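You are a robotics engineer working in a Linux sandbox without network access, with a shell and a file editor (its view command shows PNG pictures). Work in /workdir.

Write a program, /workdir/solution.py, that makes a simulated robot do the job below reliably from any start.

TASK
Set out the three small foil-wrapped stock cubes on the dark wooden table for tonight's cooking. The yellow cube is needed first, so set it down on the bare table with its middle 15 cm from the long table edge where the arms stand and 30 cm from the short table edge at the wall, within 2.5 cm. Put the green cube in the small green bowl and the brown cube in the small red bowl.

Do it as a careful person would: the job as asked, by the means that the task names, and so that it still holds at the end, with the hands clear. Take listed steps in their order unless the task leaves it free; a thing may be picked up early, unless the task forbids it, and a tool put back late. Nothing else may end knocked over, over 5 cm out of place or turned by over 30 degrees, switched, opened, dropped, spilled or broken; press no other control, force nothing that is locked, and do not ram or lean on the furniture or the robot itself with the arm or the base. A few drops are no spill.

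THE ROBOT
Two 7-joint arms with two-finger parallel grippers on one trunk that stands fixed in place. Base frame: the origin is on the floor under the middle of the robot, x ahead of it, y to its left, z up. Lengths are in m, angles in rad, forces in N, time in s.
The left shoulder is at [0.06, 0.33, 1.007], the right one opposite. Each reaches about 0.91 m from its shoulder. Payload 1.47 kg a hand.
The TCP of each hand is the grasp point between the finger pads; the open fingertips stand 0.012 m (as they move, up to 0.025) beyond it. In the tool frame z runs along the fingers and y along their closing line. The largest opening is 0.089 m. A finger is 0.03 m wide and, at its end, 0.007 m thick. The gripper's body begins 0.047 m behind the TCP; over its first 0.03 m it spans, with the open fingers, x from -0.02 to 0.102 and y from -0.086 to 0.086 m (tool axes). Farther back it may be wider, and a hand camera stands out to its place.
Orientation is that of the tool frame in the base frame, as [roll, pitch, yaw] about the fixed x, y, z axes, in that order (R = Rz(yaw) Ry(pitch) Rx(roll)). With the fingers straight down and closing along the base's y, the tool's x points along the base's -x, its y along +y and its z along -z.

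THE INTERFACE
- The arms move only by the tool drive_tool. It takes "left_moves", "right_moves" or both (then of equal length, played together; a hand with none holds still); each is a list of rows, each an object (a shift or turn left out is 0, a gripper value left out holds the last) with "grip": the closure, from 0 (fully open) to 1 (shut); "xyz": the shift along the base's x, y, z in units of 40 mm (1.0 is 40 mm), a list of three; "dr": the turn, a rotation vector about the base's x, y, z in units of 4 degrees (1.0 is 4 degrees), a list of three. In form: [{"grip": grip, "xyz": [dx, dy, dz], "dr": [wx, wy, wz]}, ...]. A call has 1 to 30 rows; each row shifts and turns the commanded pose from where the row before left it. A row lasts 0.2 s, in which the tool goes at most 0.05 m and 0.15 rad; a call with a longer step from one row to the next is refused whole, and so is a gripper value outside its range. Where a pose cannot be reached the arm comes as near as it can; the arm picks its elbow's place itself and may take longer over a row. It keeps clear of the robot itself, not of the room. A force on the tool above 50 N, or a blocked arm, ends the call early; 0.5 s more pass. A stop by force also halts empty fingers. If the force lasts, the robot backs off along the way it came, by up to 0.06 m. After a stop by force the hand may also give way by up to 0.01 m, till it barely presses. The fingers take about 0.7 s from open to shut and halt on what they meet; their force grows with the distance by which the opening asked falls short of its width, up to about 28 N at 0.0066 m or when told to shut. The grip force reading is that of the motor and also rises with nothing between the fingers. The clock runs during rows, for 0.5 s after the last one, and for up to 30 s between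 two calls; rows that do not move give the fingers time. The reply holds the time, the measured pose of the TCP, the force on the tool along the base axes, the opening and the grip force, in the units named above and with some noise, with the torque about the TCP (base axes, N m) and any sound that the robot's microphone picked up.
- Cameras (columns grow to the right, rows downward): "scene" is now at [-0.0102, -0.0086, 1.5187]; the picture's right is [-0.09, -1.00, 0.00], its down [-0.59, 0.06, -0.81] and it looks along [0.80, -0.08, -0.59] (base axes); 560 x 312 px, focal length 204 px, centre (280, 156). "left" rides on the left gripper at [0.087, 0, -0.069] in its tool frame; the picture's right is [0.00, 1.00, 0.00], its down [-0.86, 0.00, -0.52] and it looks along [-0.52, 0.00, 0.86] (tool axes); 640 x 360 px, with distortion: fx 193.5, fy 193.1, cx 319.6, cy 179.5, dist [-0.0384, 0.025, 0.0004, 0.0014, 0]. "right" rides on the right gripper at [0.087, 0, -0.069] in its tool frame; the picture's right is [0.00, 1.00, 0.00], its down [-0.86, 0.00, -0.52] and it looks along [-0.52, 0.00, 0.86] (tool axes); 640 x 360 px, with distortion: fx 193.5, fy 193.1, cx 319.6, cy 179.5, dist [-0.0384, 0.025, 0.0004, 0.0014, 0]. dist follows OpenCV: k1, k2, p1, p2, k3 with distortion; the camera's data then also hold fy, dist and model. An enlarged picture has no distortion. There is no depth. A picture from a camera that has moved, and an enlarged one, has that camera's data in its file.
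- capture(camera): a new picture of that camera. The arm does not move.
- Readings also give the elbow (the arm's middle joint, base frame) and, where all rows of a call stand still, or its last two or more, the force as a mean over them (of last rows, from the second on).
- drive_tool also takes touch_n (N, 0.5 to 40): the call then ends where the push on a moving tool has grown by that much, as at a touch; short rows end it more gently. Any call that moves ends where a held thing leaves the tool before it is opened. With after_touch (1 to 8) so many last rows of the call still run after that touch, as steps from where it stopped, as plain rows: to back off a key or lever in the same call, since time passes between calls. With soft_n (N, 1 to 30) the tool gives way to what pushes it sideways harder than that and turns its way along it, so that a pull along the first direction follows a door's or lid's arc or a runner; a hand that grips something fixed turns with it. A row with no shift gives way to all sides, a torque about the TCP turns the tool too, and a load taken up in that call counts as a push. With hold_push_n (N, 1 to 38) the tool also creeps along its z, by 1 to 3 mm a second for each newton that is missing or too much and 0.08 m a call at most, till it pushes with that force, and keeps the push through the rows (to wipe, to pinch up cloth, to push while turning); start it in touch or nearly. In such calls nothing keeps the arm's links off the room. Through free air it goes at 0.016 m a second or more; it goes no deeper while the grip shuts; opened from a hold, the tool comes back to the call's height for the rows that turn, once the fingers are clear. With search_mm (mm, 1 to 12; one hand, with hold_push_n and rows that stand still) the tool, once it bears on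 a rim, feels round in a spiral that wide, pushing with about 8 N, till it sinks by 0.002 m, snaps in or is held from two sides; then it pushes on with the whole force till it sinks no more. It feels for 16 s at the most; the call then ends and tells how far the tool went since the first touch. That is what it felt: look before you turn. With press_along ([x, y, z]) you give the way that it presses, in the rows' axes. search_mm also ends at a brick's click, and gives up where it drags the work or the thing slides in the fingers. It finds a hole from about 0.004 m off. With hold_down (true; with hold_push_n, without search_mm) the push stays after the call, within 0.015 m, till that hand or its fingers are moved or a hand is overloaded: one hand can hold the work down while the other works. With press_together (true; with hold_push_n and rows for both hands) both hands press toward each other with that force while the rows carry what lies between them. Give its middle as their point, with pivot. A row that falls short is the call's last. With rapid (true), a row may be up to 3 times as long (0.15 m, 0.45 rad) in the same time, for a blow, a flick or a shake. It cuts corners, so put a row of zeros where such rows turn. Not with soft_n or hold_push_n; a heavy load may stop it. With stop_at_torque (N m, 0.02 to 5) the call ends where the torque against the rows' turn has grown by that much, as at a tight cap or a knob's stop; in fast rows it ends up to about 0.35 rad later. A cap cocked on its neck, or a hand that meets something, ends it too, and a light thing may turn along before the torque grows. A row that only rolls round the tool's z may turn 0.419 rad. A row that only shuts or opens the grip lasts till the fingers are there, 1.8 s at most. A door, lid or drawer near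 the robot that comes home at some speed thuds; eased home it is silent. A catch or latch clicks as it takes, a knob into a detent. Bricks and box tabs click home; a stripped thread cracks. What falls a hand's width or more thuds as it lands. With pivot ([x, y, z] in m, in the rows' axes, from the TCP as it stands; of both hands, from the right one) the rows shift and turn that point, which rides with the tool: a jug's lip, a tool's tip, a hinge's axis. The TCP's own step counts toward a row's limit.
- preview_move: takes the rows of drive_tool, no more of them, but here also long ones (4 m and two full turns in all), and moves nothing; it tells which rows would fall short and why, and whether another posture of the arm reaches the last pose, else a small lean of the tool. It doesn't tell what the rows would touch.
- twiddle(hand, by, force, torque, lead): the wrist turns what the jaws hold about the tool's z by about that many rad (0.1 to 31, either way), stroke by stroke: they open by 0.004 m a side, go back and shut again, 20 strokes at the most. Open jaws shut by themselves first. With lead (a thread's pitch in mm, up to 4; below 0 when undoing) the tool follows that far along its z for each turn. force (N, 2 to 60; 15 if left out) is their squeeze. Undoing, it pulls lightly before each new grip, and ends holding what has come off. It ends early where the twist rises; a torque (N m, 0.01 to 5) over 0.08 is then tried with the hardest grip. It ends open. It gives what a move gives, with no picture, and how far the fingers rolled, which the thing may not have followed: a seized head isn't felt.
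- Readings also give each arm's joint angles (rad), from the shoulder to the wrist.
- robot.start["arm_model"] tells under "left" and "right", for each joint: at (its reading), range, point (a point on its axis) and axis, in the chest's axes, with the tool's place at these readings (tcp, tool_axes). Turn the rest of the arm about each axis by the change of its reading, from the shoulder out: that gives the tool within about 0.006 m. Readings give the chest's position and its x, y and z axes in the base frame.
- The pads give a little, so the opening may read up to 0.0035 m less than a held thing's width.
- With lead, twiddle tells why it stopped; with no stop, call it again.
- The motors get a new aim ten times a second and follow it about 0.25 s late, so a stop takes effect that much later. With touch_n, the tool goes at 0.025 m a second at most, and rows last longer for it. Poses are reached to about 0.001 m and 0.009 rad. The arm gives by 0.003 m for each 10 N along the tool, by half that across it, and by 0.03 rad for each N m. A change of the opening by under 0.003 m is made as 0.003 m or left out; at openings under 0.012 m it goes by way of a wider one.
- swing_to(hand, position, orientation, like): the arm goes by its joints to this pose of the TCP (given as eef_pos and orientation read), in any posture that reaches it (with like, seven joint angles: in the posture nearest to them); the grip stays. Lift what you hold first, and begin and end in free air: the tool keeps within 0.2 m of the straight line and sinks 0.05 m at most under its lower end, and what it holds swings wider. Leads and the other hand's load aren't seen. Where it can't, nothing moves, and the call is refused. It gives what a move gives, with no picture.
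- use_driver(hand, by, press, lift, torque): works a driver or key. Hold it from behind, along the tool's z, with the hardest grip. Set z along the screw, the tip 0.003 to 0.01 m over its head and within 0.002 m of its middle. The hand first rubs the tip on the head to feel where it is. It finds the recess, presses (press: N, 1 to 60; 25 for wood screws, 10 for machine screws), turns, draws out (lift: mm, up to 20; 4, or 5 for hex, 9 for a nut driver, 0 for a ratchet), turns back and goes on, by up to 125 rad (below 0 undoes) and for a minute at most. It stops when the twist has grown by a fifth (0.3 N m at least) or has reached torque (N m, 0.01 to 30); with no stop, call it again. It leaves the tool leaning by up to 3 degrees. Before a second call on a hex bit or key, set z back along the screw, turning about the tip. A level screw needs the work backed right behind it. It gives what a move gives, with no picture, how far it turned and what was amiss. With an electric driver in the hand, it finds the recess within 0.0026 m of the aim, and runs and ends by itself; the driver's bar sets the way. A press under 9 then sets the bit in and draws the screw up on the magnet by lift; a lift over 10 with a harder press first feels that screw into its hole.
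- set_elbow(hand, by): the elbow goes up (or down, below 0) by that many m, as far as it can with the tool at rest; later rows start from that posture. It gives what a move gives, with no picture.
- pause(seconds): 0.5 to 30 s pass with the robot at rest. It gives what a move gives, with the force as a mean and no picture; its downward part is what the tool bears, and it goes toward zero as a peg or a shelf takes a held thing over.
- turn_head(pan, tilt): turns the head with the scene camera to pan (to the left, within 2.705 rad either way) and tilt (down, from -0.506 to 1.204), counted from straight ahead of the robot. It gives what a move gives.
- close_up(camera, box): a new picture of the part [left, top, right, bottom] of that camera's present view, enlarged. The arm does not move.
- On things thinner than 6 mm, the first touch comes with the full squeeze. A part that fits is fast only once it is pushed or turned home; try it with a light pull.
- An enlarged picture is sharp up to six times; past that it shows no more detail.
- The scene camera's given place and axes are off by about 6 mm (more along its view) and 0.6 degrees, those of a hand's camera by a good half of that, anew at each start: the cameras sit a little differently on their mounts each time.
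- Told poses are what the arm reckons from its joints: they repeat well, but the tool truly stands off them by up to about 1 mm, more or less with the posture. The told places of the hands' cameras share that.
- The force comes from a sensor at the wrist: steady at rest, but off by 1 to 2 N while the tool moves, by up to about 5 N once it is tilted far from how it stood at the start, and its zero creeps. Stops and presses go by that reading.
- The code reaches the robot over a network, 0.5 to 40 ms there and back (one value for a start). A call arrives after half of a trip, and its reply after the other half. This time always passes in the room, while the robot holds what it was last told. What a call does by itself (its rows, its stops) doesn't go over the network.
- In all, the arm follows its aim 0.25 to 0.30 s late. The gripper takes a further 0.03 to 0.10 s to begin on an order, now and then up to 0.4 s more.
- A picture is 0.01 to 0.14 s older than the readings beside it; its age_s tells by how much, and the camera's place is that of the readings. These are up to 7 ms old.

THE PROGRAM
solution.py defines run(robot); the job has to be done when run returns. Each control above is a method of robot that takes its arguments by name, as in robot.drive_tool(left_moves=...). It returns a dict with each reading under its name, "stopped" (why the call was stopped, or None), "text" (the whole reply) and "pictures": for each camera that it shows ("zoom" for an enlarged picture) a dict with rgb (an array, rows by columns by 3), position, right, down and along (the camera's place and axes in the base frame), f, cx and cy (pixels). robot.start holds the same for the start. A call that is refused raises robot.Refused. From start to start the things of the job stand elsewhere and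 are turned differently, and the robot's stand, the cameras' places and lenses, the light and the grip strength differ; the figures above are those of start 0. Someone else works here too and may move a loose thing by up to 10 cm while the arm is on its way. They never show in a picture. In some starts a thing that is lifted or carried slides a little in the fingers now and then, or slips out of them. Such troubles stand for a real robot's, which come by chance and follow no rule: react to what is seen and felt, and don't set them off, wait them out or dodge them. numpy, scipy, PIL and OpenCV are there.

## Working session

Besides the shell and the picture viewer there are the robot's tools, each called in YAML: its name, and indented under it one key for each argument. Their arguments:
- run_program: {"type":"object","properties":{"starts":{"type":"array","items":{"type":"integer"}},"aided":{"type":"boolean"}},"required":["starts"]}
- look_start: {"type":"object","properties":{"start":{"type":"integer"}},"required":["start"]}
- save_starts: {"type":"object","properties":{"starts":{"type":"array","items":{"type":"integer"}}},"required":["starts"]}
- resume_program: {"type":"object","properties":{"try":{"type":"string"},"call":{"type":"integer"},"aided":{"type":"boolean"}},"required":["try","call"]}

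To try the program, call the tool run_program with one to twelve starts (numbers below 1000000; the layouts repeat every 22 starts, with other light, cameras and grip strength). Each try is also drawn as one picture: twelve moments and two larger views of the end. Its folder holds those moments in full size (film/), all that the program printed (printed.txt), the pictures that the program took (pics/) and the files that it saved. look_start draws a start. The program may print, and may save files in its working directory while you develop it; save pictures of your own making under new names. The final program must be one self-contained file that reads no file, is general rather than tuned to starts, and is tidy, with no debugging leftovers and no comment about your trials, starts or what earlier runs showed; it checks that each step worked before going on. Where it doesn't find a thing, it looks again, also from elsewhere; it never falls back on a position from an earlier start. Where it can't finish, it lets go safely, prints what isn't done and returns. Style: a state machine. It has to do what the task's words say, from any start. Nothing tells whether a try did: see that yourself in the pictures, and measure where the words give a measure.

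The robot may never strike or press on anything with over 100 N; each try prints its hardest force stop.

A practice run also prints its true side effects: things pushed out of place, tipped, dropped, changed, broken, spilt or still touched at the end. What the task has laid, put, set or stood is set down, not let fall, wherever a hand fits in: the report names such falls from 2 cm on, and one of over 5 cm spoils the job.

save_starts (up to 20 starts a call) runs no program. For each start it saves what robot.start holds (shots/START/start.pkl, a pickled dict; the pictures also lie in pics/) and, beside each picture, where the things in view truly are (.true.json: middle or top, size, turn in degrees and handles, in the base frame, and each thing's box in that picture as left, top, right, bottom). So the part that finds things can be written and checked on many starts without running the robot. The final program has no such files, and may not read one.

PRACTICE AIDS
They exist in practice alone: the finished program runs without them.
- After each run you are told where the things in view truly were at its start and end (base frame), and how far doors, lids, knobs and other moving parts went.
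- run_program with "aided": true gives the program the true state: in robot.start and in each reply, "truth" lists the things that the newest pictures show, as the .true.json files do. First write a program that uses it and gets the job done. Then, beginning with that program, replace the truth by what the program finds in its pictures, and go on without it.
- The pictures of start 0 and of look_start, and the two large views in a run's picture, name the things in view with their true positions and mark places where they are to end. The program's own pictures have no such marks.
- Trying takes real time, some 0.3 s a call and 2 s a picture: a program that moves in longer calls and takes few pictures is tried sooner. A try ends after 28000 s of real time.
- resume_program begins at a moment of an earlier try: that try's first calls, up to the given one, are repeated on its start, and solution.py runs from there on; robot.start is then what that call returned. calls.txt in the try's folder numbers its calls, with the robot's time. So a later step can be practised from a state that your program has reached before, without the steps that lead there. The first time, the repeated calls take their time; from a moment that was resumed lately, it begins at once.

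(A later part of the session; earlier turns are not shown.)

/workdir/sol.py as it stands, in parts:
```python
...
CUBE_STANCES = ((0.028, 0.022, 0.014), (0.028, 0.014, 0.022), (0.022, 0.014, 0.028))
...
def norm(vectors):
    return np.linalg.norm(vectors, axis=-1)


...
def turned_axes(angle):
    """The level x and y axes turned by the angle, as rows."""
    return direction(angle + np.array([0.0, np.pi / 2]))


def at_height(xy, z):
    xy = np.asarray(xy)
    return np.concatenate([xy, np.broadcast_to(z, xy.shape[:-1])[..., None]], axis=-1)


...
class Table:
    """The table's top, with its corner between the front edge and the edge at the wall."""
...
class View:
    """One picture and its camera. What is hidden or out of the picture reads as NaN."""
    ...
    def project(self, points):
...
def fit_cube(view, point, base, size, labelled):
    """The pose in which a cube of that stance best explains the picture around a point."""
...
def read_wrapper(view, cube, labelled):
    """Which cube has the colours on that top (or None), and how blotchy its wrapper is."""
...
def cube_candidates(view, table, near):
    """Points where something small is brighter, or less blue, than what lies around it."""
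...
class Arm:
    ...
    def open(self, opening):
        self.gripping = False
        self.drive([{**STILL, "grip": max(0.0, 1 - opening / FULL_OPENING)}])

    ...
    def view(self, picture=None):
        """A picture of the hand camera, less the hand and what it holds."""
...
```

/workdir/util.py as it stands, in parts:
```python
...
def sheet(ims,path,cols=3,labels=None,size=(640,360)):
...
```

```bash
        if cube is None or goal is None:
            return False
        if GOALS[name] == SPOT:
            return cube.seen_close and norm(cube.xy - goal) < SPOT_TOLERANCE
        return norm(cube.xy - goal) < IN_BOWL

    def look_near(self, view, point, wanted):
        """Take in a hand camera's picture. Returns the names of the things that it shows.

        A faint match counts only for the things that are wanted.
        """
        shown = set()

        def note(name, thing):
            if thing and view.slant(thing) < 1.7 and (name in wanted or thing.score > SURE_SCORE):
                self.things[name] = replace(thing, seen_close=view.slant(thing) < 1.3)
                shown.add(name)

        for name in BOWLS:
            note(name, find_bowl(view, self.table, name, point))
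        for name, cube in find_cubes(view, self.table, self.bowls(), point).items():
            note(name, cube)
        return shown

    def look_over(self, views):
        """Take in the scene camera's pictures of the whole table.

        What still stands where it was seen from close by keeps that truer place.
        """
        found = {}

        def note(name, thing):
            if thing and (name not in found or thing.score > found[name].score):
                found[name] = thing

        for view, name in product(views, BOWLS):
            note(name, find_bowl(view, self.table, name))
        bowls = list(found.values())
        for view in views:
            for name, cube in find_cubes(view, self.table, bowls).items():
                note(name, cube)
        self.set_clutter([find_clutter(view, self.table, found.values()) for view in views])

        close = {name: thing for name, thing in self.things.items() if thing.seen_close}
        errors = [found[name].xy - close[name].xy for name in close if name in found]
        errors = [error for error in errors if norm(error) < 0.035]
        bias = np.median(errors, axis=0) if errors else np.zeros(2)
        self.things = {name: replace(thing, xy=thing.xy - bias) for name, thing in found.items()}
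        for name, thing in close.items():
            if name in found and norm(self.things[name].xy - thing.xy) < 0.012:
                self.things[name] = thing
        for name, cube in close.items():
            behind_a_rim = any(norm(cube.xy - bowl.xy) < IN_BOWL for bowl in self.bowls())
            if name in GOALS and name not in found and behind_a_rim:
                self.things[name] = cube

    def heights(self, points, margin, without):
        """How high the known things stand over the table within a margin of the points."""
        heights = np.where(self.table.from_edges(points)[:, 1] < margin - 0.06, 1.0, 0.0)
        for name, thing in self.things.items():
            offsets = points[:, :2] - thing.xy
            if name in BOWLS:
                radius = norm(offsets)
                wall = np.maximum(BOWL_FLOOR, np.interp(radius + margin + 0.002, *BOWL_WALL.T))
                heights = np.maximum(heights, wall * (radius < RIM_RADIUS + margin))
            elif name != without:
                beside = np.abs(offsets @ turned_axes(thing.yaw).T) - np.array(thing.size[:2]) / 2
                top = thing.base + thing.size[2] - self.table.top
                heights = np.maximum(heights, (top + margin) * (beside.max(1) < margin))
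        return heights

    def risk(self, pose, opening, name):
        """How likely a hand that comes down to that pose is to meet more than that cube."""
        points = pose.rotation.apply(hand_points(round(opening, 3))) + pose.tcp
        over_table = points[:, 2] - self.table.top
        risk = 0.0
        for margin, weight in ((0.001, 5.0), (0.006, 2.0), (0.014, 1.0)):
            overlap = np.max(self.heights(points, margin, name) - over_table)
            risk += weight * np.sqrt(ramp(overlap, 0.0, 0.03))
        apart = self.clutter.query(points[over_table < CLUTTER_HEIGHT, :2])[0]
        nearness = 1 - ramp(apart, 0.0, 0.03)
        return risk + nearness.max() + 6 * nearness.mean()

    def above(self, pose):
        return pose.at(self.table.top + TRAVEL_HEIGHT)

    def route(self, start, goal):
        """Waypoints to a pose that clear the cubes and bowls and keep to the front lane."""
        start = max(start, self.above(start), key=lambda pose: pose.tip[2])
        waypoints = [start]
        if norm(goal.tip - start.tip) > 0.12 or start.turn_to(goal) > 1.0:
            for pose in (start, goal):
                depth, along = self.table.from_edges(pose.tip)
                if depth > LANE_DEPTH + 0.02:
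                    in_lane = self.table.point((LANE_DEPTH, along))
                    waypoints.append(replace(pose, tip=at_height(in_lane, pose.tip[2])))
        return waypoints + [goal]

    def rank(self, arm, options, name):
        """The options that are in the arm's reach, with all their costs, the best first."""
        ranked, now = [], arm.pose
        for option in options:
            pose = option.pose
            slack = arm.slack(self.above(pose))
            if slack < 0:
                continue
            failures = sum(norm(pose.tip - failed.tip) < 0.015 and pose.turn_to(failed) < 0.3
                           for failed in self.failed_poses)
            cost = (option.cost + self.risk(pose, option.opening, name) + 2 * failures
                    + 7 * pose.lean ** 2 + 1.5 * (pose.lean < 0) + 1 - ramp(slack, 0.0, 0.025)
                    + 0.25 * abs(pose.yaw - now.yaw))
            ranked.append(replace(option, cost=cost))
        return sorted(ranked, key=lambda option: option.cost)

    def grasps(self, arm, name):
        """Ways to take a cube by two of its upright faces."""
        cube, options = self.things[name], []
        spares, shifts = {0.024: 0.0, 0.014: 0.8, 0.007: 2.0}, {0.0: 0.0, -0.008: 1.0, 0.008: 1.0}
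        for quarter, lean, spare, shift in product(range(4), LEANS, spares, shifts):
            yaw, across_length = cube.yaw + quarter * np.pi / 2, quarter % 2
            xy = cube.xy + (shift - FINGER_HALF_WIDTH * np.sin(lean)) * direction(yaw)
            pose = arm.pose_at(at_height(xy, 0.0), yaw, lean).at(cube.base + GRASP_HEIGHT)
            cost = spares[spare] + shifts[shift] + 0.5 * across_length * (GOALS[name] != SPOT)
            options.append(Option(pose, cube.size[1 - across_length] + spare, cost))
        return self.rank(arm, options, name)

    def placings(self, arm, name, hold, xy):
        """Ways to stand a held cube at a place."""
        in_bowl = any(norm(xy - bowl.xy) < IN_BOWL for bowl in self.bowls())
        base, options = self.table.top + BOWL_FLOOR * in_bowl, []
        for yaw, lean in product(np.radians(np.arange(0, 360, 15)), LEANS):
            pose = arm.pose_at(at_height(xy, 0.0), yaw, lean)
            tip = at_height(xy, 0.0) - pose.rotation.apply(hold.offset)
            pose = replace(pose, tip=tip).at(base + GRASP_HEIGHT)
            options.append(Option(pose, hold.width + 0.005, 3 * abs(lean - hold.lean)))
        return self.rank(arm, options, name)

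    def bare_place(self, near, arms, name=None):
        """A clear place on the table that these arms reach, as near a point as may be."""
        places = self.table.point(grid(np.arange(0.06, LANE_DEPTH + 0.01, 0.015),
                                       np.arange(0.08, WORK_LENGTH, 0.015)).reshape(-1, 2))
        room = self.clutter.query(places)[0]
        for other, thing in self.things.items():
            if other != name:
                radius = RIM_RADIUS if other in BOWLS else 0.02
                room = np.minimum(room, norm(places - thing.xy) - radius)
        cost = norm(places - near) + 10 * np.maximum(0.065 - room, 0)
        for arm in arms:
            cost += 10 * np.maximum(norm(places - arm.shoulder[:2]) - 0.64, 0)
        return places[np.argmin(cost)]


@dataclass
class Hold:
    """How a cube sits in the fingers."""
    offset: np.ndarray          # of its middle from the tip, in the tool frame
    width: float
    lean: float                 # the hand's lean at which it is level

    @classmethod
    def of(cls, cube, pose, width):
        middle = at_height(cube.xy, cube.base + cube.size[2] / 2)
        return cls(pose.rotation.inv().apply(middle - pose.tip) * (1, 0, 1), width, pose.lean)
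EOF
cat > parts/5_job.py <<'EOF'


# ---------------------------------------------------------------------------- the job

class State(Enum):
    FIND_TABLE = auto()
    MEASURE_TABLE = auto()
    SURVEY = auto()
    CHOOSE = auto()
    SEARCH = auto()
    APPROACH = auto()
    GRASP = auto()
    CARRY = auto()
    SET_DOWN = auto()
    CHECK = auto()
    RECOVER = auto()
    STOP = auto()
    DONE = auto()


class Job:
    """The state machine. Each state is the method of its name and returns the next state."""

    def __init__(self, robot):
        self.robot = robot
        self.arms = {side: Arm(robot, side) for side in SIDES}
        self.world = None
        self.measured = False       # the table's height and edges are known well
        self.surveyed = False       # no cube has been handled since the last survey
        self.setbacks = 0
        self.attempts = dict.fromkeys(GOALS, 0)
        self.given_up = {}          # why, by the cube's name
        self.name = None            # the cube in work
        self.arm = self.arms["right"]
        self.stopover = None        # where that cube is put if it can't go to its goal yet
        self.option = None          # the grasp or the placing under way
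        self.hold = None

    def run(self):
        state = State.FIND_TABLE
        while state is not State.DONE:
            try:
                state = getattr(self, state.name.lower())()
            except (Setback, self.robot.Refused) as trouble:
                print(f"{state.name}: {trouble}")
                self.setbacks += 1
                if state is State.STOP:
                    state = State.DONE
                else:
                    state = State.RECOVER if self.setbacks < SETBACKS else State.STOP
        self.report()

    # ------------------------------------------------------------------------ states

    def find_table(self):
        """Find the table roughly, in the first pictures or else in new ones."""
        if self.setbacks:
            for arm in self.arms.values():
                pose = arm.pose
                shift = np.array([-0.04, 0.04, 0.02]) * (-1) ** self.setbacks
                arm.move(replace(pose, tip=pose.tip + shift), opening=0.02)
            self.robot.turn_head(pan=-0.15 * (self.setbacks % 3), tilt=0.8)
            pictures = {name: self.robot.capture(camera=name)["pictures"][name]
                        for name in ("scene", *SIDES)}
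        else:
            pictures = self.robot.start["pictures"]
        views = [self.arms["right"].view(pictures["right"]), View(pictures["scene"]),
                 self.arms["left"].view(pictures["left"])]
        top = guess_table_height(views)
        for view in views:
            table = find_table(view, top, near=np.array([0.5, -0.55]), reach=0.2)
            if table:
                self.world = World(table, [find_clutter(view, table) for view in views])
                return State.MEASURE_TABLE
        raise Setback("the table's corner at the wall is not to be seen")

    def measure_table(self):
        """Feel the table's height, then look at its two edges from close by."""
        world, arm = self.world, self.arms["right"]
        self.park(self.arms["left"])
        place = world.bare_place(world.table.point((0.09, 0.15)), [arm])
        pose = arm.pose_at(at_height(place, world.table.top + 0.08), np.radians(110))
        arm.move(pose.raised(0.06), pose, opening=0.02)
        touches = []
        while len(touches) < 2 or abs(touches[-1] - touches[-2]) > 0.002:
            if len(touches) > 5 or not arm.feel_down(pose.raised(-0.15), 0.002 if touches else 0.005):
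                raise Setback("the table's top is not where it seemed to be")
            touches.append(arm.pose.tip[2])
            arm.move(arm.pose.raised(0.006))
        top = touches[-1]

        corner_view = at_height(world.table.point((0.09, 0.11)), top + 0.145)
        arm.move(arm.pose.raised(0.05), arm.pose_at(corner_view, np.radians(95), np.radians(15)))
        table = find_table(arm.view(), top, world.table.corner, reach=0.08)
        if table is None:
            raise Setback("the table's edges are not to be seen from close by")
        world.table, self.measured = table, True
        return State.SURVEY

    def survey(self):
        """With both hands out of the way, look over the table with the scene camera."""
        for arm in self.arms.values():
            self.park(arm)
        self.robot.turn_head(pan=0.0, tilt=0.8)
        whole = View(self.robot.capture(camera="scene")["pictures"]["scene"])
        views = []
        for part in ((0.0, 0.57), (0.43, 1.0)):
            corners = grid((-0.02, WORK_DEPTH + 0.03), WORK_LENGTH * np.array(part))
            pixels = whole.project(at_height(self.world.table.point(corners), self.world.table.top))
            pixels = np.clip(pixels.reshape(-1, 2), 0, whole.rgb.shape[1::-1])
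            box = [int(side) for side in (*pixels.min(0), *pixels.max(0))]
            views.append(View(self.robot.close_up(camera="scene", box=box)["pictures"]["zoom"]))
        self.world.look_over(views)
        self.surveyed = True
        return State.CHOOSE

    def choose(self):
        """Pick the next cube, the arm that takes it and, if it needs one, a stopover."""
        world = self.world
        left = [name for name in GOALS if name not in self.given_up and not world.is_set_out(name)]
        if not left:
            return State.STOP if self.surveyed else State.SURVEY
        self.name = name = left[0]
        if self.missing():
            return State.SEARCH if self.surveyed else State.SURVEY
        self.attempts[name] += 1
        if self.attempts[name] > ATTEMPTS:
            return self.give_up("it failed too often")

        goal, self.stopover = world.goal_of(name), None
        in_the_way = self.cubes_at(goal)
        if in_the_way:
            self.name = name = in_the_way[0]
        cube, takers, plans = world.things[name], [], []
        for arm in self.arms.values():
            for grasp in world.grasps(arm, name)[:1]:
                cost = grasp.cost + 2 * norm(cube.xy - arm.shoulder[:2])
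                takers.append((cost, arm))
                hold = Hold.of(cube, grasp.pose, cube.size[1])
                for placing in world.placings(arm, name, hold, goal)[:1]:
                    plans.append((cost + placing.cost, arm))
        if not takers:
            return self.give_up("it is out of reach")
        if in_the_way or not plans:
            self.arm = min(takers, key=lambda taker: taker[0])[1]
            users = [self.arm] if in_the_way else self.arms.values()
            self.stopover = world.bare_place(cube.xy, users, name, away_from=goal)
        else:
            self.arm = min(plans, key=lambda plan: plan[0])[1]
        return State.APPROACH

    def search(self):
        """Look for the cube or its bowl with the hand cameras, all along the table."""
        world = self.world
        for depth, along in product((0.12, 0.22), np.arange(0.15, WORK_LENGTH, 0.2)):
            tip = at_height(world.table.point((depth, along)), world.table.top + CLUTTER_HEIGHT + 0.02)
            arm = min(self.arms.values(), key=lambda arm: norm(tip - arm.shoulder))
            pose = arm.pose_at(tip, arm.heading(tip) - SIDES[arm.side] * 2.7, np.radians(15))
            if arm.slack(pose) > 0:
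                self.take_arm(arm)
                arm.move(*world.route(arm.pose, pose), opening=LOOK_OPENING)
                world.look_near(arm.view(), tip[:2], wanted=self.missing())
                if not self.missing():
                    return State.CHOOSE
        return self.give_up(f"the {self.missing()[0]} is nowhere to be seen")

    def approach(self):
        """Hover over the cube and look, till it is seen right under the hand."""
        world, arm = self.world, self.arm
        self.take_arm(arm)
        grasp = self.first_in_reach(world.grasps(arm, self.name))
        for _ in range(4):
            hover = world.above(grasp.pose).raised(0.01)
            arm.move(*world.route(arm.pose, hover), opening=LOOK_OPENING)
            if self.name not in world.look_near(arm.view(), hover.tip[:2], wanted=[self.name]):
                raise Setback(f"the {self.name} is no longer there")
            if self.stopover is None and world.is_set_out(self.name):
                return State.CHOOSE
            self.option = grasp = self.first_in_reach(world.grasps(arm, self.name))
            if norm(grasp.pose.tip[:2] - hover.tip[:2]) < 0.025 and hover.turn_to(grasp.pose) < 0.4:
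                return State.GRASP
        raise Setback(f"the {self.name} can't be pinned down")

    def grasp(self):
        """Go down around the cube, grip it and lift it."""
        world, arm, grasp = self.world, self.arm, self.option
        cube, self.surveyed = world.things[self.name], False
        world.failed_poses.append(grasp.pose)
        arm.move(world.above(grasp.pose), opening=grasp.opening)
        arm.feel_down(grasp.pose)
        if arm.pose.tip[2] - grasp.pose.tip[2] > cube.size[2] - GRASP_HEIGHT - 0.003:
            raise Setback(f"the fingers met something on their way to the {self.name}")
        arm.grip()
        if not arm.holding:
            raise Setback(f"the fingers missed the {self.name}")
        world.failed_poses.pop()
        self.hold = Hold.of(world.things.pop(self.name), arm.pose, arm.opening)
        arm.move(world.above(arm.pose))
        self.check_hold()
        return State.CARRY

    def carry(self):
        """Bring the cube over its place and look, till that is seen right under it and free."""
        world, arm = self.world, self.arm
        bowl = GOALS[self.name] if self.stopover is None and GOALS[self.name] != SPOT else None
        for _ in range(4):
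            place = world.goal_of(self.name) if self.stopover is None else self.stopover
            self.option = self.first_in_reach(world.placings(arm, self.name, self.hold, place))
            hover = world.above(self.option.pose)
            arm.move(*world.route(arm.pose, hover))
            self.check_hold()
            shown = world.look_near(arm.view(), place, wanted=[bowl])
            world.things.pop(self.name, None)
            if bowl and bowl not in shown:
                self.look_aside_for(bowl)
            elif bowl and norm(world.things[bowl].xy - place) > 0.025:
                continue
            elif self.cubes_at(place) or not bowl and world.bowl_near(place):
                raise Setback(f"the place for the {self.name} is taken")
            else:
                place = world.things[bowl].xy if bowl else place
                self.option = self.first_in_reach(world.placings(arm, self.name, self.hold, place))
                return State.SET_DOWN
        raise Setback(f"the place for the {self.name} can't be pinned down")

    def set_down(self):
        """Lower the cube till it touches, let go of it and draw back."""
        arm, pose = self.arm, self.option.pose
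        arm.move(self.world.above(pose))
        self.check_hold()
        touched = arm.feel_down(pose.raised(0.008)) or arm.feel_down(pose.raised(-0.012), 0.002)
        self.check_hold()
        if not touched or arm.pose.tip[2] > pose.tip[2] + 0.016:
            self.world.failed_poses.append(pose)
            raise Setback(f"the {self.name} did not come to rest where it should")
        self.let_go()
        return State.CHECK

    def check(self):
        """See where the cube lies now."""
        arm = self.arm
        arm.move(self.world.above(arm.pose).raised(0.01), opening=LOOK_OPENING)
        self.world.look_near(arm.view(), arm.pose.tip[:2], wanted=[self.name])
        return State.CHOOSE

    def recover(self):
        """Get back to a state that the job can go on from."""
        world, arm = self.world, self.arm
        if not self.measured:
            arm.move(arm.pose.raised(max(0.0, 1.15 - arm.pose.tip[2])))
            return State.FIND_TABLE
        if arm.holding:
            self.stopover = world.bare_place(arm.pose.tip[:2], [arm], self.name,
                                             away_from=world.goal_of(self.name))
            self.surveyed = False
            return State.CARRY
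        if arm.gripping:
            arm.open(0.035)
        return State.SURVEY

    def stop(self):
        """Put down what is still held, and take both hands out of the way."""
        world, arm = self.world, self.arm
        if arm.holding:
            place = world.bare_place(arm.pose.tip[:2], [arm], self.name)
            pose = replace(arm.pose, tip=at_height(place, world.table.top))
            arm.move(*world.route(arm.pose, world.above(pose)))
            arm.feel_down(pose.raised(-0.01))
            self.let_go()
        if self.measured:
            for arm in self.arms.values():
                self.park(arm)
        return State.DONE

    # ------------------------------------------------------------------------ helpers

    def missing(self):
        """What the cube in work needs and hasn't been found."""
        return [name for name in (self.name, GOALS[self.name])
                if name != SPOT and name not in self.world.things]

    def cubes_at(self, place):
        """The other cubes that lie at a place."""
        return [name for name in GOALS if name != self.name and name in self.world.things
                and norm(self.world.things[name].xy - place) < 0.04]

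    def give_up(self, reason):
        self.given_up[self.name] = reason
        return State.CHOOSE

    def first_in_reach(self, options):
        for option in options[:12]:
            route = self.world.route(self.arm.pose, self.world.above(option.pose))
            if self.arm.can_follow(route + [option.pose]):
                return option
            self.world.failed_poses.append(option.pose)
        raise Setback(f"the {self.arm.side} arm can't reach there with the {self.name}")

    def check_hold(self):
        if not self.arm.holding:
            raise Setback(f"the {self.name} slipped out of the fingers")

    def look_aside_for(self, bowl):
        """The hand hides what lies behind it, so step to either side and look again."""
        world, arm = self.world, self.arm
        start = arm.pose
        depth, along = world.table.from_edges(start.tip)
        for aside in (0.09 * SIDES[arm.side], -0.09 * SIDES[arm.side]):
            xy = world.table.point((min(depth, LANE_DEPTH), along + aside))
            arm.move(replace(start, tip=at_height(xy, start.tip[2] + 0.02)))
            self.check_hold()
            if bowl in world.look_near(arm.view(), start.tip[:2], wanted=[bowl]):
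                return
        del world.things[bowl]
        raise Setback(f"the {bowl} is no longer there")

    def let_go(self):
        """Open just enough to free the cube, and rise clear of it."""
        arm = self.arm
        arm.move(arm.pose.raised(0.001))
        arm.open(arm.opening + 0.007)
        arm.move(arm.pose.raised(0.03))

    def take_arm(self, arm):
        """Make that arm the working one and park the other."""
        self.arm = arm
        self.park(*[other for other in self.arms.values() if other is not arm])

    def park(self, arm):
        """Hold a hand in front of the table and to the side, where it hides little."""
        if arm.parked:
            return
        table = self.world.table
        y = 0.42 if arm.side == "left" else max(-0.34, table.corner[1] + 0.15)
        tip = np.array([min(0.36, table.corner[0] - 0.06), y, table.top + 0.21])
        pose = arm.pose_at(tip, -SIDES[arm.side] * np.radians(140))
        arm.move(*self.world.route(arm.pose, pose))
        arm.parked = True

    def report(self):
        for name, goal in GOALS.items():
            place = "on its spot" if goal == SPOT else f"in the {goal}"
            if self.measured and self.world.is_set_out(name):
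                print(f"Done: the {name} is {place}.")
            else:
                reason = self.given_up.get(name, "too much went wrong")
                print(f"NOT DONE: the {name} is not known to be {place}: {reason}.")


def run(robot):
    Job(robot).run()
EOF
python3 - <<'EOF'
import os
os.chdir('/workdir')
h=open('parts/1_head.py').read()
h=h.replace('BOWL_FLOOR = 0.006\n','BOWL_FLOOR = 0.006\nIN_BOWL = 0.033             # a cube whose middle is this near a bowl\'s is inside it\n')
h=h.replace('LOOK_OPENING = 0.07\n','GRASP_HEIGHT = 0.003        # of the fingertips over what a cube stands on\nLOOK_OPENING = 0.07\n')
open('parts/1_head.py','w').write(h)
s=open('parts/2_vision.py').read()
s=s.replace('''    def along_ray(''','''    def slant(self, thing):
        """The tangent of the angle from straight down at which a thing is seen."""
        return norm(thing.xy - self.position[:2]) / (self.position[2] - thing.base)

    def along_ray(''')
s=s.replace('''    if brighter_outside.max() < 0.3:
        raise Setback("an edge of the table is not to be seen")
''','''    if brighter_outside.max() < 0.3:
        return None
''').replace('''the angle of the edge's outward normal.
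''','''the angle of its outward normal, or None.
''')
a=s.index('def find_table'); b=s.index('def search_cells')
s=s[:a]+'''def find_table(view, top, near, reach):
    """The table whose front corner at the wall lies within reach of a point, or None."""
    front = find_edge(view, top, near + (0.0, reach), np.pi, (-0.22, -0.02), reach)
    if front is None:
        return None
    table = Table(top, front[0], front[1] - np.pi)
    origin = table.point((0.0, table.from_edges(near)[1]))
    side = find_edge(view, top, origin, front[1] + np.pi / 2, (0.02, 0.22), reach)
    if side is None or abs(side[1] - front[1] - np.pi / 2) > np.radians(5):
        return None
    normals = direction(np.array([front[1], side[1]]))
    offsets = np.sum(normals * [front[0], side[0]], axis=1)
    return replace(table, corner=np.linalg.solve(normals, offsets))


'''+s[b:]
s=s.replace("< 0.7 * RIM_RADIUS for bowl","< IN_BOWL for bowl")
open('parts/2_vision.py','w').write(s)
p=open('parts/4_plan.py').read()
p=p.replace('''    def bare_place(self, near, arms, name=None):''','''    def bowl_near(self, place):
        """Whether a bowl leaves no room for the fingers at a place on the table."""
        return any(norm(bowl.xy - place) < RIM_RADIUS + 0.008 for bowl in self.bowls())

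    def bare_place(self, near, arms, name=None, away_from=None):''')
p=p.replace('''        cost = norm(places - near) +''','''        if away_from is not None:
            room = np.minimum(room, norm(places - away_from))
        cost = norm(places - near) +''')
open('parts/4_plan.py','w').write(p)
EOF
cat > dev_shim.py <<'EOF'


# ---- development shim
import pickle as _pickle, time as _time
_LOG = []; _TXT = []
class _Spy:
    def __init__(s, robot):
        s._r = robot; s.start = robot.start; s.Refused = robot.Refused; s.t = 0; s.n = 0; s.truth = None
    def __getattr__(s, name):
        f = getattr(s._r, name)
        def call(**kw):
            s.n += 1
            try: o = f(**kw)
            except s.Refused as e:
                _TXT.append(f'  #{s.n} {name} REFUSED {e}'); raise
            s.t = o.get('time', s.t)
            if name == 'drive_tool':
                h = 'left' if 'left_moves' in kw else 'right'; rows = kw[h + '_moves']
                _TXT.append(f"  #{s.n} t={s.t} {h[0]} n={len(rows)} g={[round(r['grip'],2) for r in rows if 'grip' in r]} {'T' if 'touch_n' in kw else ''} {o[h+'_eef_pos']} {np.degrees(o[h+'_orientation']).round()} w={o[h+'_gripper_width']} F={o[h+'_ft_force']} {(o['stopped'] or '')[:90]} {[k+':'+str(v) for k,v in o.items() if 'sound' in k or 'heard' in k] or ''}")
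            elif name == 'preview_move':
                if 'every row' not in o['text']: _TXT.append(f'  #{s.n} preview ' + o['text'][:200])
            elif name in ('capture', 'close_up'):
                s.truth = o.get('truth'); _TXT.append(f'  #{s.n} {name} {kw}')
            return o
        return call
def _spy_looks(job):
    def wrap(meth):
        orig = getattr(World, meth)
        def f(w, views, *a, **k):
            t0 = _time.process_time(); r = orig(w, views, *a, **k)
            T = job.robot.truth
            out = []
            for n, th in w.things.items():
                if r is None or n in r:
                    c = [t for t in (T or []) if 'centre' in t and t['name'][:4] == {'yellow cube': 'chic', 'green cube': 'vege', 'brown cube': 'beef'}.get(n, 'prep')]
                    e = min([norm(th.xy - t['centre'][:2]) for t in c], default=np.nan)
                    out.append(f"{n[0]}{n.split()[1][0]} {th.xy.round(3)} s={th.score:.2f}" + (f" h={th.size[2]*1000:.0f}" if th.size else '') + ('' if np.isnan(e) else f" e={e*1000:.0f}"))
            _TXT.append(f'    {meth} {_time.process_time()-t0:.1f}s: ' + '; '.join(out))
            _LOG.append(dict(meth=meth, n=job.robot.n, pics=[v.camera for v in (views if isinstance(views, list) else [views])], args=(a, k), truth=T, table=(w.table.top, w.table.corner, w.table.turn),
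                             readings={kk: vv for kk, vv in job.arm.readings.items() if kk.startswith(job.arm.side)}, side=job.arm.side, holding=job.arm.holding, name=job.name))
            return r
        setattr(World, meth, f)
    wrap('look_near'); wrap('look_over')
def run(robot):
    spy = _Spy(robot); job = Job(spy); _spy_looks(job)
    for st in State:
        if st is not State.DONE:
            def g(f=getattr(job, st.name.lower()), st=st):
                _TXT.append(f'{st.name} {job.name} {job.arm.side} {job.stopover}')
                try: return f()
                except Setback as e:
                    _TXT.append(f'  SETBACK {e}'); raise
                finally:
                    if st is State.MEASURE_TABLE: _TXT.append(f'    {job.world.table}')
                    if st in (State.APPROACH, State.CARRY) and job.option: _TXT.append(f'    option {job.option.pose.tip.round(3)} yaw {np.degrees(job.option.pose.yaw):.0f} lean {np.degrees(job.option.pose.lean):.0f} open {job.option.opening:.3f} cost {job.option.cost:.2f}')
            setattr(job, st.name.lower(), g)
    try: job.run()
    finally:
        open('trace.txt', 'w').write('\n'.join(_TXT) + '\n'); _pickle.dump(_LOG, open('looks.pkl', 'wb'))
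        print('t', spy.t, 'calls', spy.n)
EOF
cat > mk.sh <<'EOF'
cat parts/[0-9]_*.py > sol.py
if [ "$1" = dev ]; then cat sol.py dev_shim.py > solution.py; fi
if [ "$1" = final ]; then cp sol.py solution.py; fi
EOF
sh mk.sh dev && python3 -c "
import sol,pickle
d=pickle.load(open('shots/0/start.pkl','rb')); print([k for k in d])"
```

```text
['stopped', 'text', 'time', 'left_eef_pos', 'left_orientation', 'left_ft_force', 'left_moment', 'left_gripper_width', 'left_finger_force', 'left_joint angles', 'left_elbow', 'right_eef_pos', 'right_orientation', 'right_ft_force', 'right_moment', 'right_gripper_width', 'right_finger_force', 'right_joint angles', 'right_elbow', 'chest position', 'chest axes', 'head pan, tilt', 'pictures', 'arm_model']
```

run_program:
  starts: [0]
  aided: true

```text
start 0: the program ran to its end; ended at 145 s after 104 calls; force stops 0; side effects: none; picture: runs/008_start0/film.png
truly, at the start (base frame, m): chicken stock cube middle [0.499, -0.077, 0.917], turned 94.0 degrees; edge of the table top [0.59, -0.25, 0.91], turned 180.0 degrees; vegetable stock cube middle [0.517, -0.262, 0.917], turned -17.0 degrees; bowl top [0.629, -0.009, 0.916], turned -83.0 degrees; beef stock cube middle [0.468, 0.032, 0.917], turned -34.0 degrees; bowl top [0.53, 0.21, 0.916], turned -125.0 degrees; prep bowl middle [0.53, 0.21, 0.931], turned -125.0 degrees; prep bowl middle [0.629, -0.009, 0.931], turned -83.0 degrees
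truly, at the end (base frame, m): chicken stock cube middle [0.607, -0.242, 0.917], turned 75.0 degrees; edge of the table top [0.59, -0.25, 0.91], turned 180.0 degrees; vegetable stock cube middle [0.624, -0.01, 0.923], turned -15.0 degrees; bowl top [0.626, -0.01, 0.916], turned -83.0 degrees; beef stock cube middle [0.533, 0.205, 0.923], turned -29.0 degrees; bowl top [0.529, 0.209, 0.916], turned -125.0 degrees; prep bowl middle [0.529, 0.209, 0.931], turned -125.0 degrees; dark roast coffee pod middle [0.74, 0.46, 0.932], turned 180.0 degrees
truly, parts that move: twine drawer slides from 0 (shut) to 98 (open) mm: 0 at the start, 0 to 0 on the way, 0 at the end; nutcracker lever turns from 0 (shut) to 85 (open) degrees: 85 at the start, 85 to 85 on the way, 85 at the end
Done: the yellow cube is on its spot.
NOT DONE: the green cube is not known to be in the green bowl: the green cube is nowhere to be seen.
Done: the brown cube is in the red bowl.
t 144.7 calls 104
```

```bash
cd /workdir && cut -c1-190 runs/008_start0/trace.txt | head -130
```

```text
FIND_TABLE None right None
MEASURE_TABLE None right None
  #1 t=3.2 l n=11 g=[]  [0.3566, 0.421, 1.1651] [ 180.    0. -140.] w=0.0888 F=[0.0, -0.2, 0.1]  
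  #2 t=6.5 r n=14 g=[0.78]  [0.5082, -0.3736, 1.0357] [-180.   -0.  110.] w=0.0196 F=[-0.2, -0.1, 0.1]  
  #3 t=11.6 r n=24 g=[] T [0.5085, -0.3738, 0.9353] [-180.    0.  110.] w=0.0196 F=[0.0, 0.1, 0.5] stopped in row 23 (right hand): the force on the tool changed by as much as was asked; the 
  #4 t=12.5 r n=2 g=[]  [0.5081, -0.374, 0.9415] [180.   0. 110.] w=0.0196 F=[-0.2, -0.1, -0.1]  
  #5 t=14.1 r n=24 g=[] T [0.5087, -0.3733, 0.9354] [-180.   -0.  110.] w=0.0196 F=[-0.5, -0.1, 0.6] stopped in row 5 (right hand): the force on the tool changed by as much as was asked; the
  #6 t=15.1 r n=2 g=[]  [0.5082, -0.3734, 0.941] [180.   0. 110.] w=0.0196 F=[-0.4, 0.0, -0.1]  
  #7 t=17.0 r n=7 g=[]  [0.5072, -0.412, 1.0802] [-180.   15.   95.] w=0.0196 F=[-0.1, -0.2, -0.2]  
  #8 capture {'camera': 'right'}
    Table(top=np.float64(0.9104001738392424), corner=array([ 0.45063452, -0.53978556]), turn=np.float64(-0.010312499999999503))
SURVEY None right None
  #9 t=19.5 r n=9 g=[]  [0.3595, -0.3406, 1.1447] [180.   0. 140.] w=0.0196 F=[-0.7, 0.0, -0.1]  
  #11 capture {'camera': 'scene'}
  #12 close_up {'camera': 'scene', 'box': [253, 106, 429, 181]}
  #13 close_up {'camera': 'scene', 'box': [121, 105, 296, 180]}
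    look_over 2.4s: gb [ 0.642 -0.   ] s=0.64 e=238; rb [0.539 0.221] s=0.66 e=14; yc [ 0.509 -0.068] s=0.73 h=14 e=14; gc [ 0.528 -0.254] s=0.83 h=14 e=13; bc [0.477 0.042] s=0.83 h=14 e=14
CHOOSE None right None
APPROACH yellow cube right None
  #15 t=26.4 r n=11 g=[0.21]  [0.5105, -0.0676, 1.0064] [-180.   -0. -176.] w=0.0696 F=[0.0, 0.1, 0.0]  
  #16 capture {'camera': 'right'}
    look_near 0.6s: yc [ 0.495 -0.077] s=0.87 h=14 e=4; gc [ 0.512 -0.262] s=0.75 h=14 e=5; bc [0.465 0.033] s=0.59 h=14 e=3
    option [ 0.495 -0.077  0.913] yaw 184 lean 0 open 0.052 cost 0.00
GRASP yellow cube right None
  #18 t=28.2 r n=2 g=[0.42]  [0.4956, -0.0759, 0.998] [ 180.    0. -176.] w=0.0516 F=[-0.2, 0.3, 0.2]  
  #19 t=31.2 r n=12 g=[] T [0.4955, -0.0774, 0.9384] [-180.    0. -176.] w=0.0516 F=[0.0, -0.3, 0.3]  
  #20 t=32.9 r n=1 g=[1.0]  [0.4954, -0.0774, 0.9385] [-180.    0. -176.] w=0.028 F=[0.0, -0.1, 0.3]  
  #21 t=34.3 r n=4 g=[]  [0.4954, -0.0777, 0.9977] [-180.    0. -176.] w=0.028 F=[-0.3, 0.1, -0.2]  
CARRY yellow cube right None
  #23 t=37.0 r n=10 g=[]  [0.6037, -0.241, 0.997] [180.   0. 165.] w=0.028 F=[0.0, -0.1, -0.2]  
  #24 capture {'camera': 'right'}
    look_near 0.6s: gc [ 0.513 -0.26 ] s=0.89 h=14 e=4
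    option [ 0.604 -0.241  0.913] yaw 165 lean 0 open 0.033 cost 0.00
SET_DOWN yellow cube right None
  #26 t=38.7 r n=2 g=[]  [0.6035, -0.2407, 0.997] [-180.   -0.  165.] w=0.028 F=[-0.1, -0.1, -0.1]  
  #27 t=41.4 r n=11 g=[] T [0.6036, -0.2414, 0.9472] [180.   0. 165.] w=0.028 F=[-0.2, 0.1, 0.1]  
  #28 t=43.0 r n=11 g=[] T [0.6039, -0.2409, 0.9413] [-180.    0.  165.] w=0.028 F=[0.1, 0.1, 0.4] stopped in row 5 (right hand): the force on the tool changed by as much as was asked; the  
  #29 t=44.0 r n=2 g=[]  [0.6036, -0.2409, 0.942] [-180.    0.  165.] w=0.028 F=[-0.3, 0.1, -0.1]  
  #30 t=45.0 r n=1 g=[0.61]  [0.6036, -0.2418, 0.942] [180.   0. 165.] w=0.0348 F=[-0.1, 0.1, 0.3]  
  #31 t=45.9 r n=2 g=[]  [0.6037, -0.2414, 0.9723] [180.   0. 165.] w=0.0348 F=[0.0, 0.2, 0.0]  
CHECK yellow cube right None
  #32 t=46.9 r n=2 g=[0.21]  [0.6037, -0.2416, 1.0075] [180.   0. 165.] w=0.07 F=[0.0, 0.0, -0.1]  
  #33 capture {'camera': 'right'}
    look_near 0.8s: gc [ 0.513 -0.26 ] s=0.89 h=14 e=4; yc [ 0.603 -0.24 ] s=0.83 h=14 e=4
CHOOSE yellow cube right None
APPROACH green cube right None
  #35 t=49.8 r n=5 g=[0.21]  [0.5133, -0.2595, 1.007] [180.   0. 162.] w=0.07 F=[0.0, -0.2, -0.1]  
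  #36 capture {'camera': 'right'}
    look_near 0.2s: gc [ 0.513 -0.261] s=0.86 h=14 e=4
    option [ 0.513 -0.261  0.913] yaw 162 lean 0 open 0.046 cost 0.00
GRASP green cube right None
  #38 t=51.2 r n=2 g=[0.48]  [0.5128, -0.2614, 0.997] [180.   0. 162.] w=0.046 F=[0.0, -0.1, 0.1]  
  #39 t=54.2 r n=12 g=[] T [0.5124, -0.2602, 0.9386] [180.   0. 162.] w=0.046 F=[0.0, 0.0, 0.2]  
  #40 t=55.4 r n=1 g=[1.0]  [0.5124, -0.2601, 0.9387] [180.   0. 162.] w=0.022 F=[-0.1, -0.1, 0.1]  
  #41 t=56.7 r n=4 g=[]  [0.5129, -0.2603, 0.9977] [-180.   -0.  162.] w=0.022 F=[-0.1, 0.3, -0.4]  
CARRY green cube right None
  #43 t=60.2 r n=14 g=[]  [0.6371, 0.0018, 0.9988] [180.  10. 165.] w=0.022 F=[-0.3, 0.1, -0.2]  
  #44 capture {'camera': 'right'}
    look_near 0.6s: gb [ 0.621 -0.008] s=0.76 e=8
    option [ 0.621 -0.008  0.922] yaw 165 lean 10 open 0.027 cost 2.61
SET_DOWN green cube right None
  #46 t=61.9 r n=2 g=[]  [0.6171, -0.0068, 1.0002] [180.  10. 165.] w=0.022 F=[-0.3, 0.2, -0.1]  
  #47 t=64.5 r n=10 g=[] T [0.6165, -0.0065, 0.9538] [-180.   10.  165.] w=0.022 F=[-0.2, -0.1, 0.2]  
  #48 t=66.1 r n=10 g=[] T [0.6173, -0.0071, 0.9483] [180.  10. 165.] w=0.022 F=[0.4, 0.0, 0.5] stopped in row 6 (right hand): the force on the tool changed by as much as was asked; the  
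  #49 t=67.1 r n=2 g=[]  [0.6163, -0.0071, 0.9492] [180.  10. 165.] w=0.022 F=[0.0, -0.1, -0.3]  
  #50 t=68.1 r n=1 g=[0.67]  [0.6171, -0.0075, 0.9501] [180.  10. 165.] w=0.0288 F=[1.0, -0.1, 1.6]  
  #51 t=69.0 r n=2 g=[]  [0.6172, -0.0069, 0.9799] [180.  10. 165.] w=0.0288 F=[0.1, 0.0, 0.0]  
CHECK green cube right None
  #52 t=70.2 r n=2 g=[0.21]  [0.6166, -0.0074, 1.0095] [-180.   10.  165.] w=0.0696 F=[0.0, 0.3, -0.1]  
  #53 capture {'camera': 'right'}
    look_near 0.7s: gb [ 0.619 -0.01 ] s=0.71 e=7
CHOOSE green cube right None
SURVEY green cube right None
  #54 t=74.2 r n=13 g=[]  [0.36, -0.3392, 1.1449] [-180.    0.  140.] w=0.0696 F=[0.0, 0.2, 0.0]  
  #56 capture {'camera': 'scene'}
  #57 close_up {'camera': 'scene', 'box': [253, 106, 429, 181]}
  #58 close_up {'camera': 'scene', 'box': [121, 105, 296, 180]}
    look_over 2.6s: gb [ 0.619 -0.01 ] s=0.71 e=237; rb [0.521 0.212] s=0.65 e=9; yc [ 0.603 -0.24 ] s=0.83 h=14 e=4; bc [0.465 0.033] s=0.59 h=14 e=3
CHOOSE green cube right None
SEARCH green cube right None
  #59 t=80.1 r n=8 g=[0.21]  [0.5665, -0.3876, 1.0948] [180.  15. 147.] w=0.0696 F=[-0.2, -0.2, 0.0]  
  #60 capture {'camera': 'right'}
    look_near 0.3s: yc [ 0.605 -0.239] s=0.85 h=14 e=3
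  #61 t=82.4 r n=7 g=[0.21]  [0.5682, -0.1896, 1.0948] [180.  15. 170.] w=0.0696 F=[-0.1, 0.0, -0.1]  
  #62 capture {'camera': 'right'}
    look_near 0.4s: gb [ 0.623 -0.011] s=0.64 e=3; yc [ 0.602 -0.24 ] s=0.72 h=14 e=6
  #63 t=85.2 r n=9 g=[]  [0.3599, -0.3408, 1.1453] [180.  -0. 140.] w=0.0696 F=[-0.3, 0.0, -0.5]  
  #64 t=89.0 l n=14 g=[0.21]  [0.5701, 0.0084, 1.0944] [180.  15. 173.] w=0.07 F=[-0.5, 0.2, 0.0]  
  #65 capture {'camera': 'left'}
    look_near 1.0s: gb [ 0.634 -0.012] s=0.72 e=8; rb [0.536 0.207] s=0.68 e=6
  #66 t=92.1 l n=7 g=[0.21]  [0.5715, 0.2085, 1.0943] [-180.   15. -168.] w=0.07 F=[-0.4, 0.1, -0.1]  
  #67 capture {'camera': 'left'}
    look_near 0.5s: gb [ 0.634 -0.01 ] s=0.72 e=8; rb [0.535 0.209] s=0.76 e=5
  #68 t=94.6 l n=7 g=[0.21]  [0.5755, 0.4046, 1.0945] [-180.   15. -146.] w=0.07 F=[-0.3, 0.2, -0.1]  
  #69 capture {'camera': 'left'}
    look_near 0.4s: 
  #70 t=97.3 l n=8 g=[]  [0.3598, 0.4204, 1.1456] [ 180.    0. -140.] w=0.07 F=[-0.2, 0.1, 0.0]  
  #71 t=99.8 r n=10 g=[0.21]  [0.6669, -0.3895, 1.094] [-180.   15.  149.] w=0.0696 F=[-0.3, 0.1, 0.3]  
  #72 capture {'camera': 'right'}
    look_near 0.4s: 
  #73 t=103.1 r n=11 g=[0.21]  [0.6681, -0.1898, 1.0945] [180.  15. 167.] w=0.0696 F=[-0.2, 0.1, -0.2]  
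  #74 capture {'camera': 'right'}
    look_near 0.8s: gb [ 0.623 -0.01 ] s=0.58 e=3; yc [ 0.603 -0.239] s=0.89 h=14 e=5
  #75 t=106.7 r n=11 g=[]  [0.3593, -0.3404, 1.1453] [180.   0. 140.] w=0.0696 F=[0.1, 0.1, -0.3]  
  #76 t=109.9 l n=12 g=[0.21]  [0.6722, 0.2061, 1.0943] [ 180.   15. -166.] w=0.07 F=[-0.3, 0.1, 0.3]  
  #77 capture {'camera': 'left'}
    look_near 0.4s: 
  #78 t=113.2 l n=11 g=[0.21]  [0.675, 0.4036, 1.0944] [-180.   15. -147.] w=0.07 F=[-0.7, 0.3, 0.2]  
  #79 capture {'camera': 'left'}
    look_near 0.8s: 
CHOOSE green cube left None
APPROACH brown cube left None
  #81 t=119.2 l n=21 g=[0.21]  [0.465, 0.0335, 1.0073] [180.  -0. -36.] w=0.07 F=[-0.5, 0.2, -0.1]  
  #82 capture {'camera': 'left'}
    look_near 0.5s: rb [0.526 0.213] s=0.65 e=5; bc [0.463 0.035] s=0.68 h=14 e=5
    option [0.463 0.035 0.913] yaw -34 lean 0 open 0.046 cost 0.01
GRASP brown cube left None
  #84 t=120.9 l n=2 g=[0.48]  [0.464, 0.0347, 0.9971] [-180.    0.  -34.] w=0.046 F=[-0.4, 0.0, 0.1]  
  #85 t=123.8 l n=12 g=[] T [0.4626, 0.0346, 0.9382] [180.  -0. -34.] w=0.046 F=[-0.4, -0.2, 0.2]  
  #86 t=125.0 l n=1 g=[1.0]  [0.4626, 0.0346, 0.9382] [180.  -0. -34.] w=0.022 F=[-0.4, 0.0, 0.1]  
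  #87 t=126.4 l n=4 g=[]  [0.4628, 0.035, 0.9977] [180.  -0. -34.] w=0.022 F=[-0.4, 0.1, -0.2]  
CARRY brown cube left None
  #89 t=128.8 l n=9 g=[]  [0.5256, 0.213, 0.9977] [-180.    0.  -30.] w=0.022 F=[-0.4, 0.0, -0.1]  
  #90 capture {'camera': 'left'}
    look_near 0.2s: rb [0.529 0.208] s=0.78 e=2
    option [0.529 0.208 0.919] yaw -30 lean 0 open 0.027 cost 2.37
SET_DOWN brown cube left None
  #92 t=130.2 l n=2 g=[]  [0.5291, 0.2074, 0.9974] [-180.   -0.  -30.] w=0.022 F=[-0.5, 0.2, -0.2]  
  #93 t=132.7 l n=10 g=[] T [0.5292, 0.2087, 0.9524] [-180.    0.  -30.] w=0.022 F=[-0.2, 0.1, 0.2]  
  #94 t=134.8 l n=11 g=[] T [0.529, 0.208, 0.9443] [-180.    0.  -30.] w=0.022 F=[-0.4, 0.2, 0.6] stopped in row 8 (left hand): the force on the tool changed by as much as was asked; the c 
```

View /workdir/runs/008_start0/film.png

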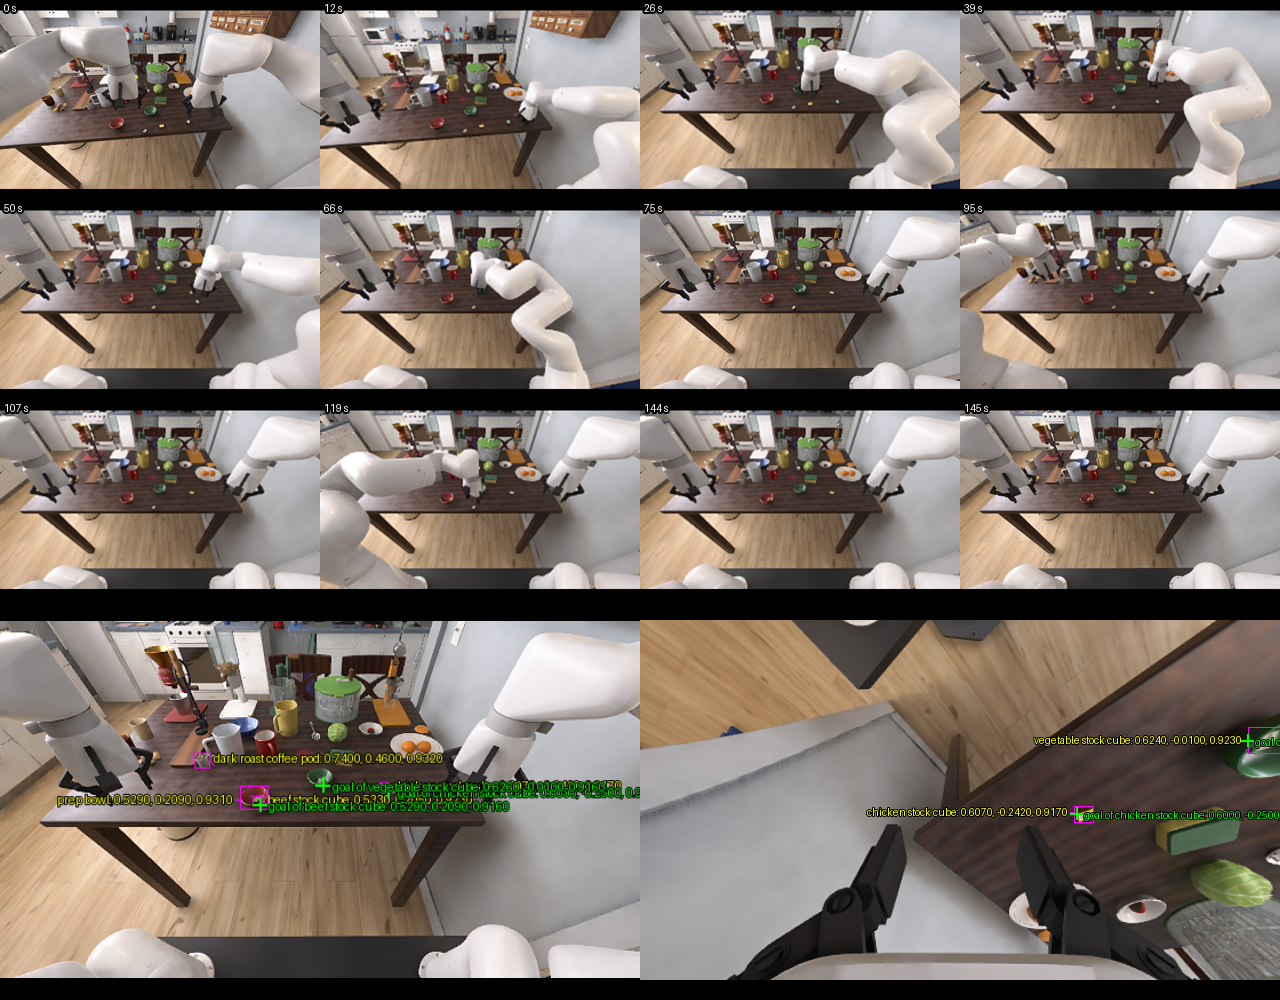

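```bash
cd /workdir && cat > lk.py <<'EOF'
from util import *
from sol import *
import sol,sys
np.set_printoptions(precision=3,suppress=True,linewidth=200)
class FakeArm(Arm):
    def __init__(s,side,readings,holding): s.side=side; s.readings=readings; s.gripping=holding
def load(r): return pickle.load(open(glob.glob(f'runs/{r}*/looks.pkl')[0] if '/' not in r else r,'rb'))
def views(l):
    if l['meth']=='look_over': return [View(p) for p in l['pics']]
    return [FakeArm(l['side'],l['readings'],l['holding']).view(l['pics'][0])]
def table(l): return Table(*l['table'])
NM={'chic':'yellow cube','vege':'green cube','beef':'brown cube'}
def tr(l): return {NM[t['name'][:4]]:t for t in (l['truth'] or []) if t['name'][:4] in NM}
def crop(p,xyz,half=45,k=2.4,cube=None,pts=()):
    u,v=project(p,xyz).astype(int); u=int(np.clip(u,-100,700));v=int(np.clip(v,-100,420)); im=cv2.copyMakeBorder(p['rgb'],200,200,200,200,0)
    im=cv2.resize(im[v+200-half:v+200+half,u+200-half:u+200+half],None,fx=k,fy=k,interpolation=cv2.INTER_CUBIC)
    f=lambda P:((project(p,P)-[u-half,v-half]+0.5)*k-0.5).astype(np.int32)
    if cube is not None:
        c=cube.xy+np.array([[1,1],[1,-1],[-1,-1],[-1,1]])*np.array(cube.size[:2])/2@turned_axes(cube.yaw)
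        cv2.polylines(im,[f(at_height(c,cube.base+cube.size[2]))],True,(0,255,255),1)
    for q in pts: cv2.circle(im,tuple(int(a) for a in f(q)),2,(255,0,255),-1)
    return im
EOF
cat > t1.py <<'EOF'
from lk import *
ims=[];lab=[]
for l in load('008_start0'):
    if l['n'] in (53,58,62,65,74) or l['n']>95:
        for v in views(l):
            tb=table(l)
            for xy in ([0.624,-0.01],[0.533,0.205]):
                if xy[1]>0 and l['n']<95: continue
                P=[q for q in cube_candidates(v,tb,None if l['meth']=='look_over' else l['args'][0][0]) if norm(q[:2]-xy)<0.045]
                f=fit_cube(v,np.array([*xy,0.927]),0.916,CUBE_STANCES[0],True)
                print(l['n'],np.array(P),f.xy,round(f.score,2),read_wrapper(v,f,True))
                ims.append(crop(v.camera,[*xy,0.93],cube=f,pts=P)); lab.append(l['n'])
sheet(ims,'pics/e6.png',cols=6,size=(216,216),labels=lab)
EOF
python3 t1.py | tr -s ' \n' ' ' | fold -w 250
```

```text
53 [[ 0.618 -0.053 0.922] [ 0.604 -0. 0.922]] [ 0.62 -0.008] 0.75 ('green cube', 0.07747404277324677) 58 [[ 0.656 -0.036 0.922] [ 0.624 -0.004 0.922]] [ 0.633 -0.018] 0.29 ('green cube', 1.128318190574646) 58 [[ 0.654 -0.036 0.922]] [ 0.63 -0.002] 0.
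27 ('green cube', 1.279217004776001) 62 [[ 0.616 -0.025 0.922]] [ 0.62 -0.009] 0.68 ('green cube', 0.18480433523654938) 65 [[ 0.632 -0.052 0.922] [ 0.614 -0.005 0.922]] [ 0.631 -0.011] 0.73 ('green cube', 0.08450344949960709) 74 [[ 0.626 -0.028 0.922
] [ 0.664 -0.014 0.922]] [ 0.63 -0.011] 0.33 (None, 0.0) 99 [] [ 0.612 -0.022] 0.0 (None, 0.0) 99 [[0.524 0.21 0.922]] [0.528 0.207] 0.74 ('brown cube', 0.14283064007759094) 104 [[ 0.624 -0.004 0.922]] [ 0.633 -0.018] 0.29 ('green cube', 1.1028985977
172852) 104 [] [0.52 0.193] 0.0 (None, 0.0) 104 [[ 0.654 -0.036 0.922]] [ 0.63 -0.001] 0.28 ('green cube', 1.351914405822754) 104 [[0.55 0.219 0.922]] [0.542 0.217] 0.53 ('brown cube', 1.1580393314361572) 
```

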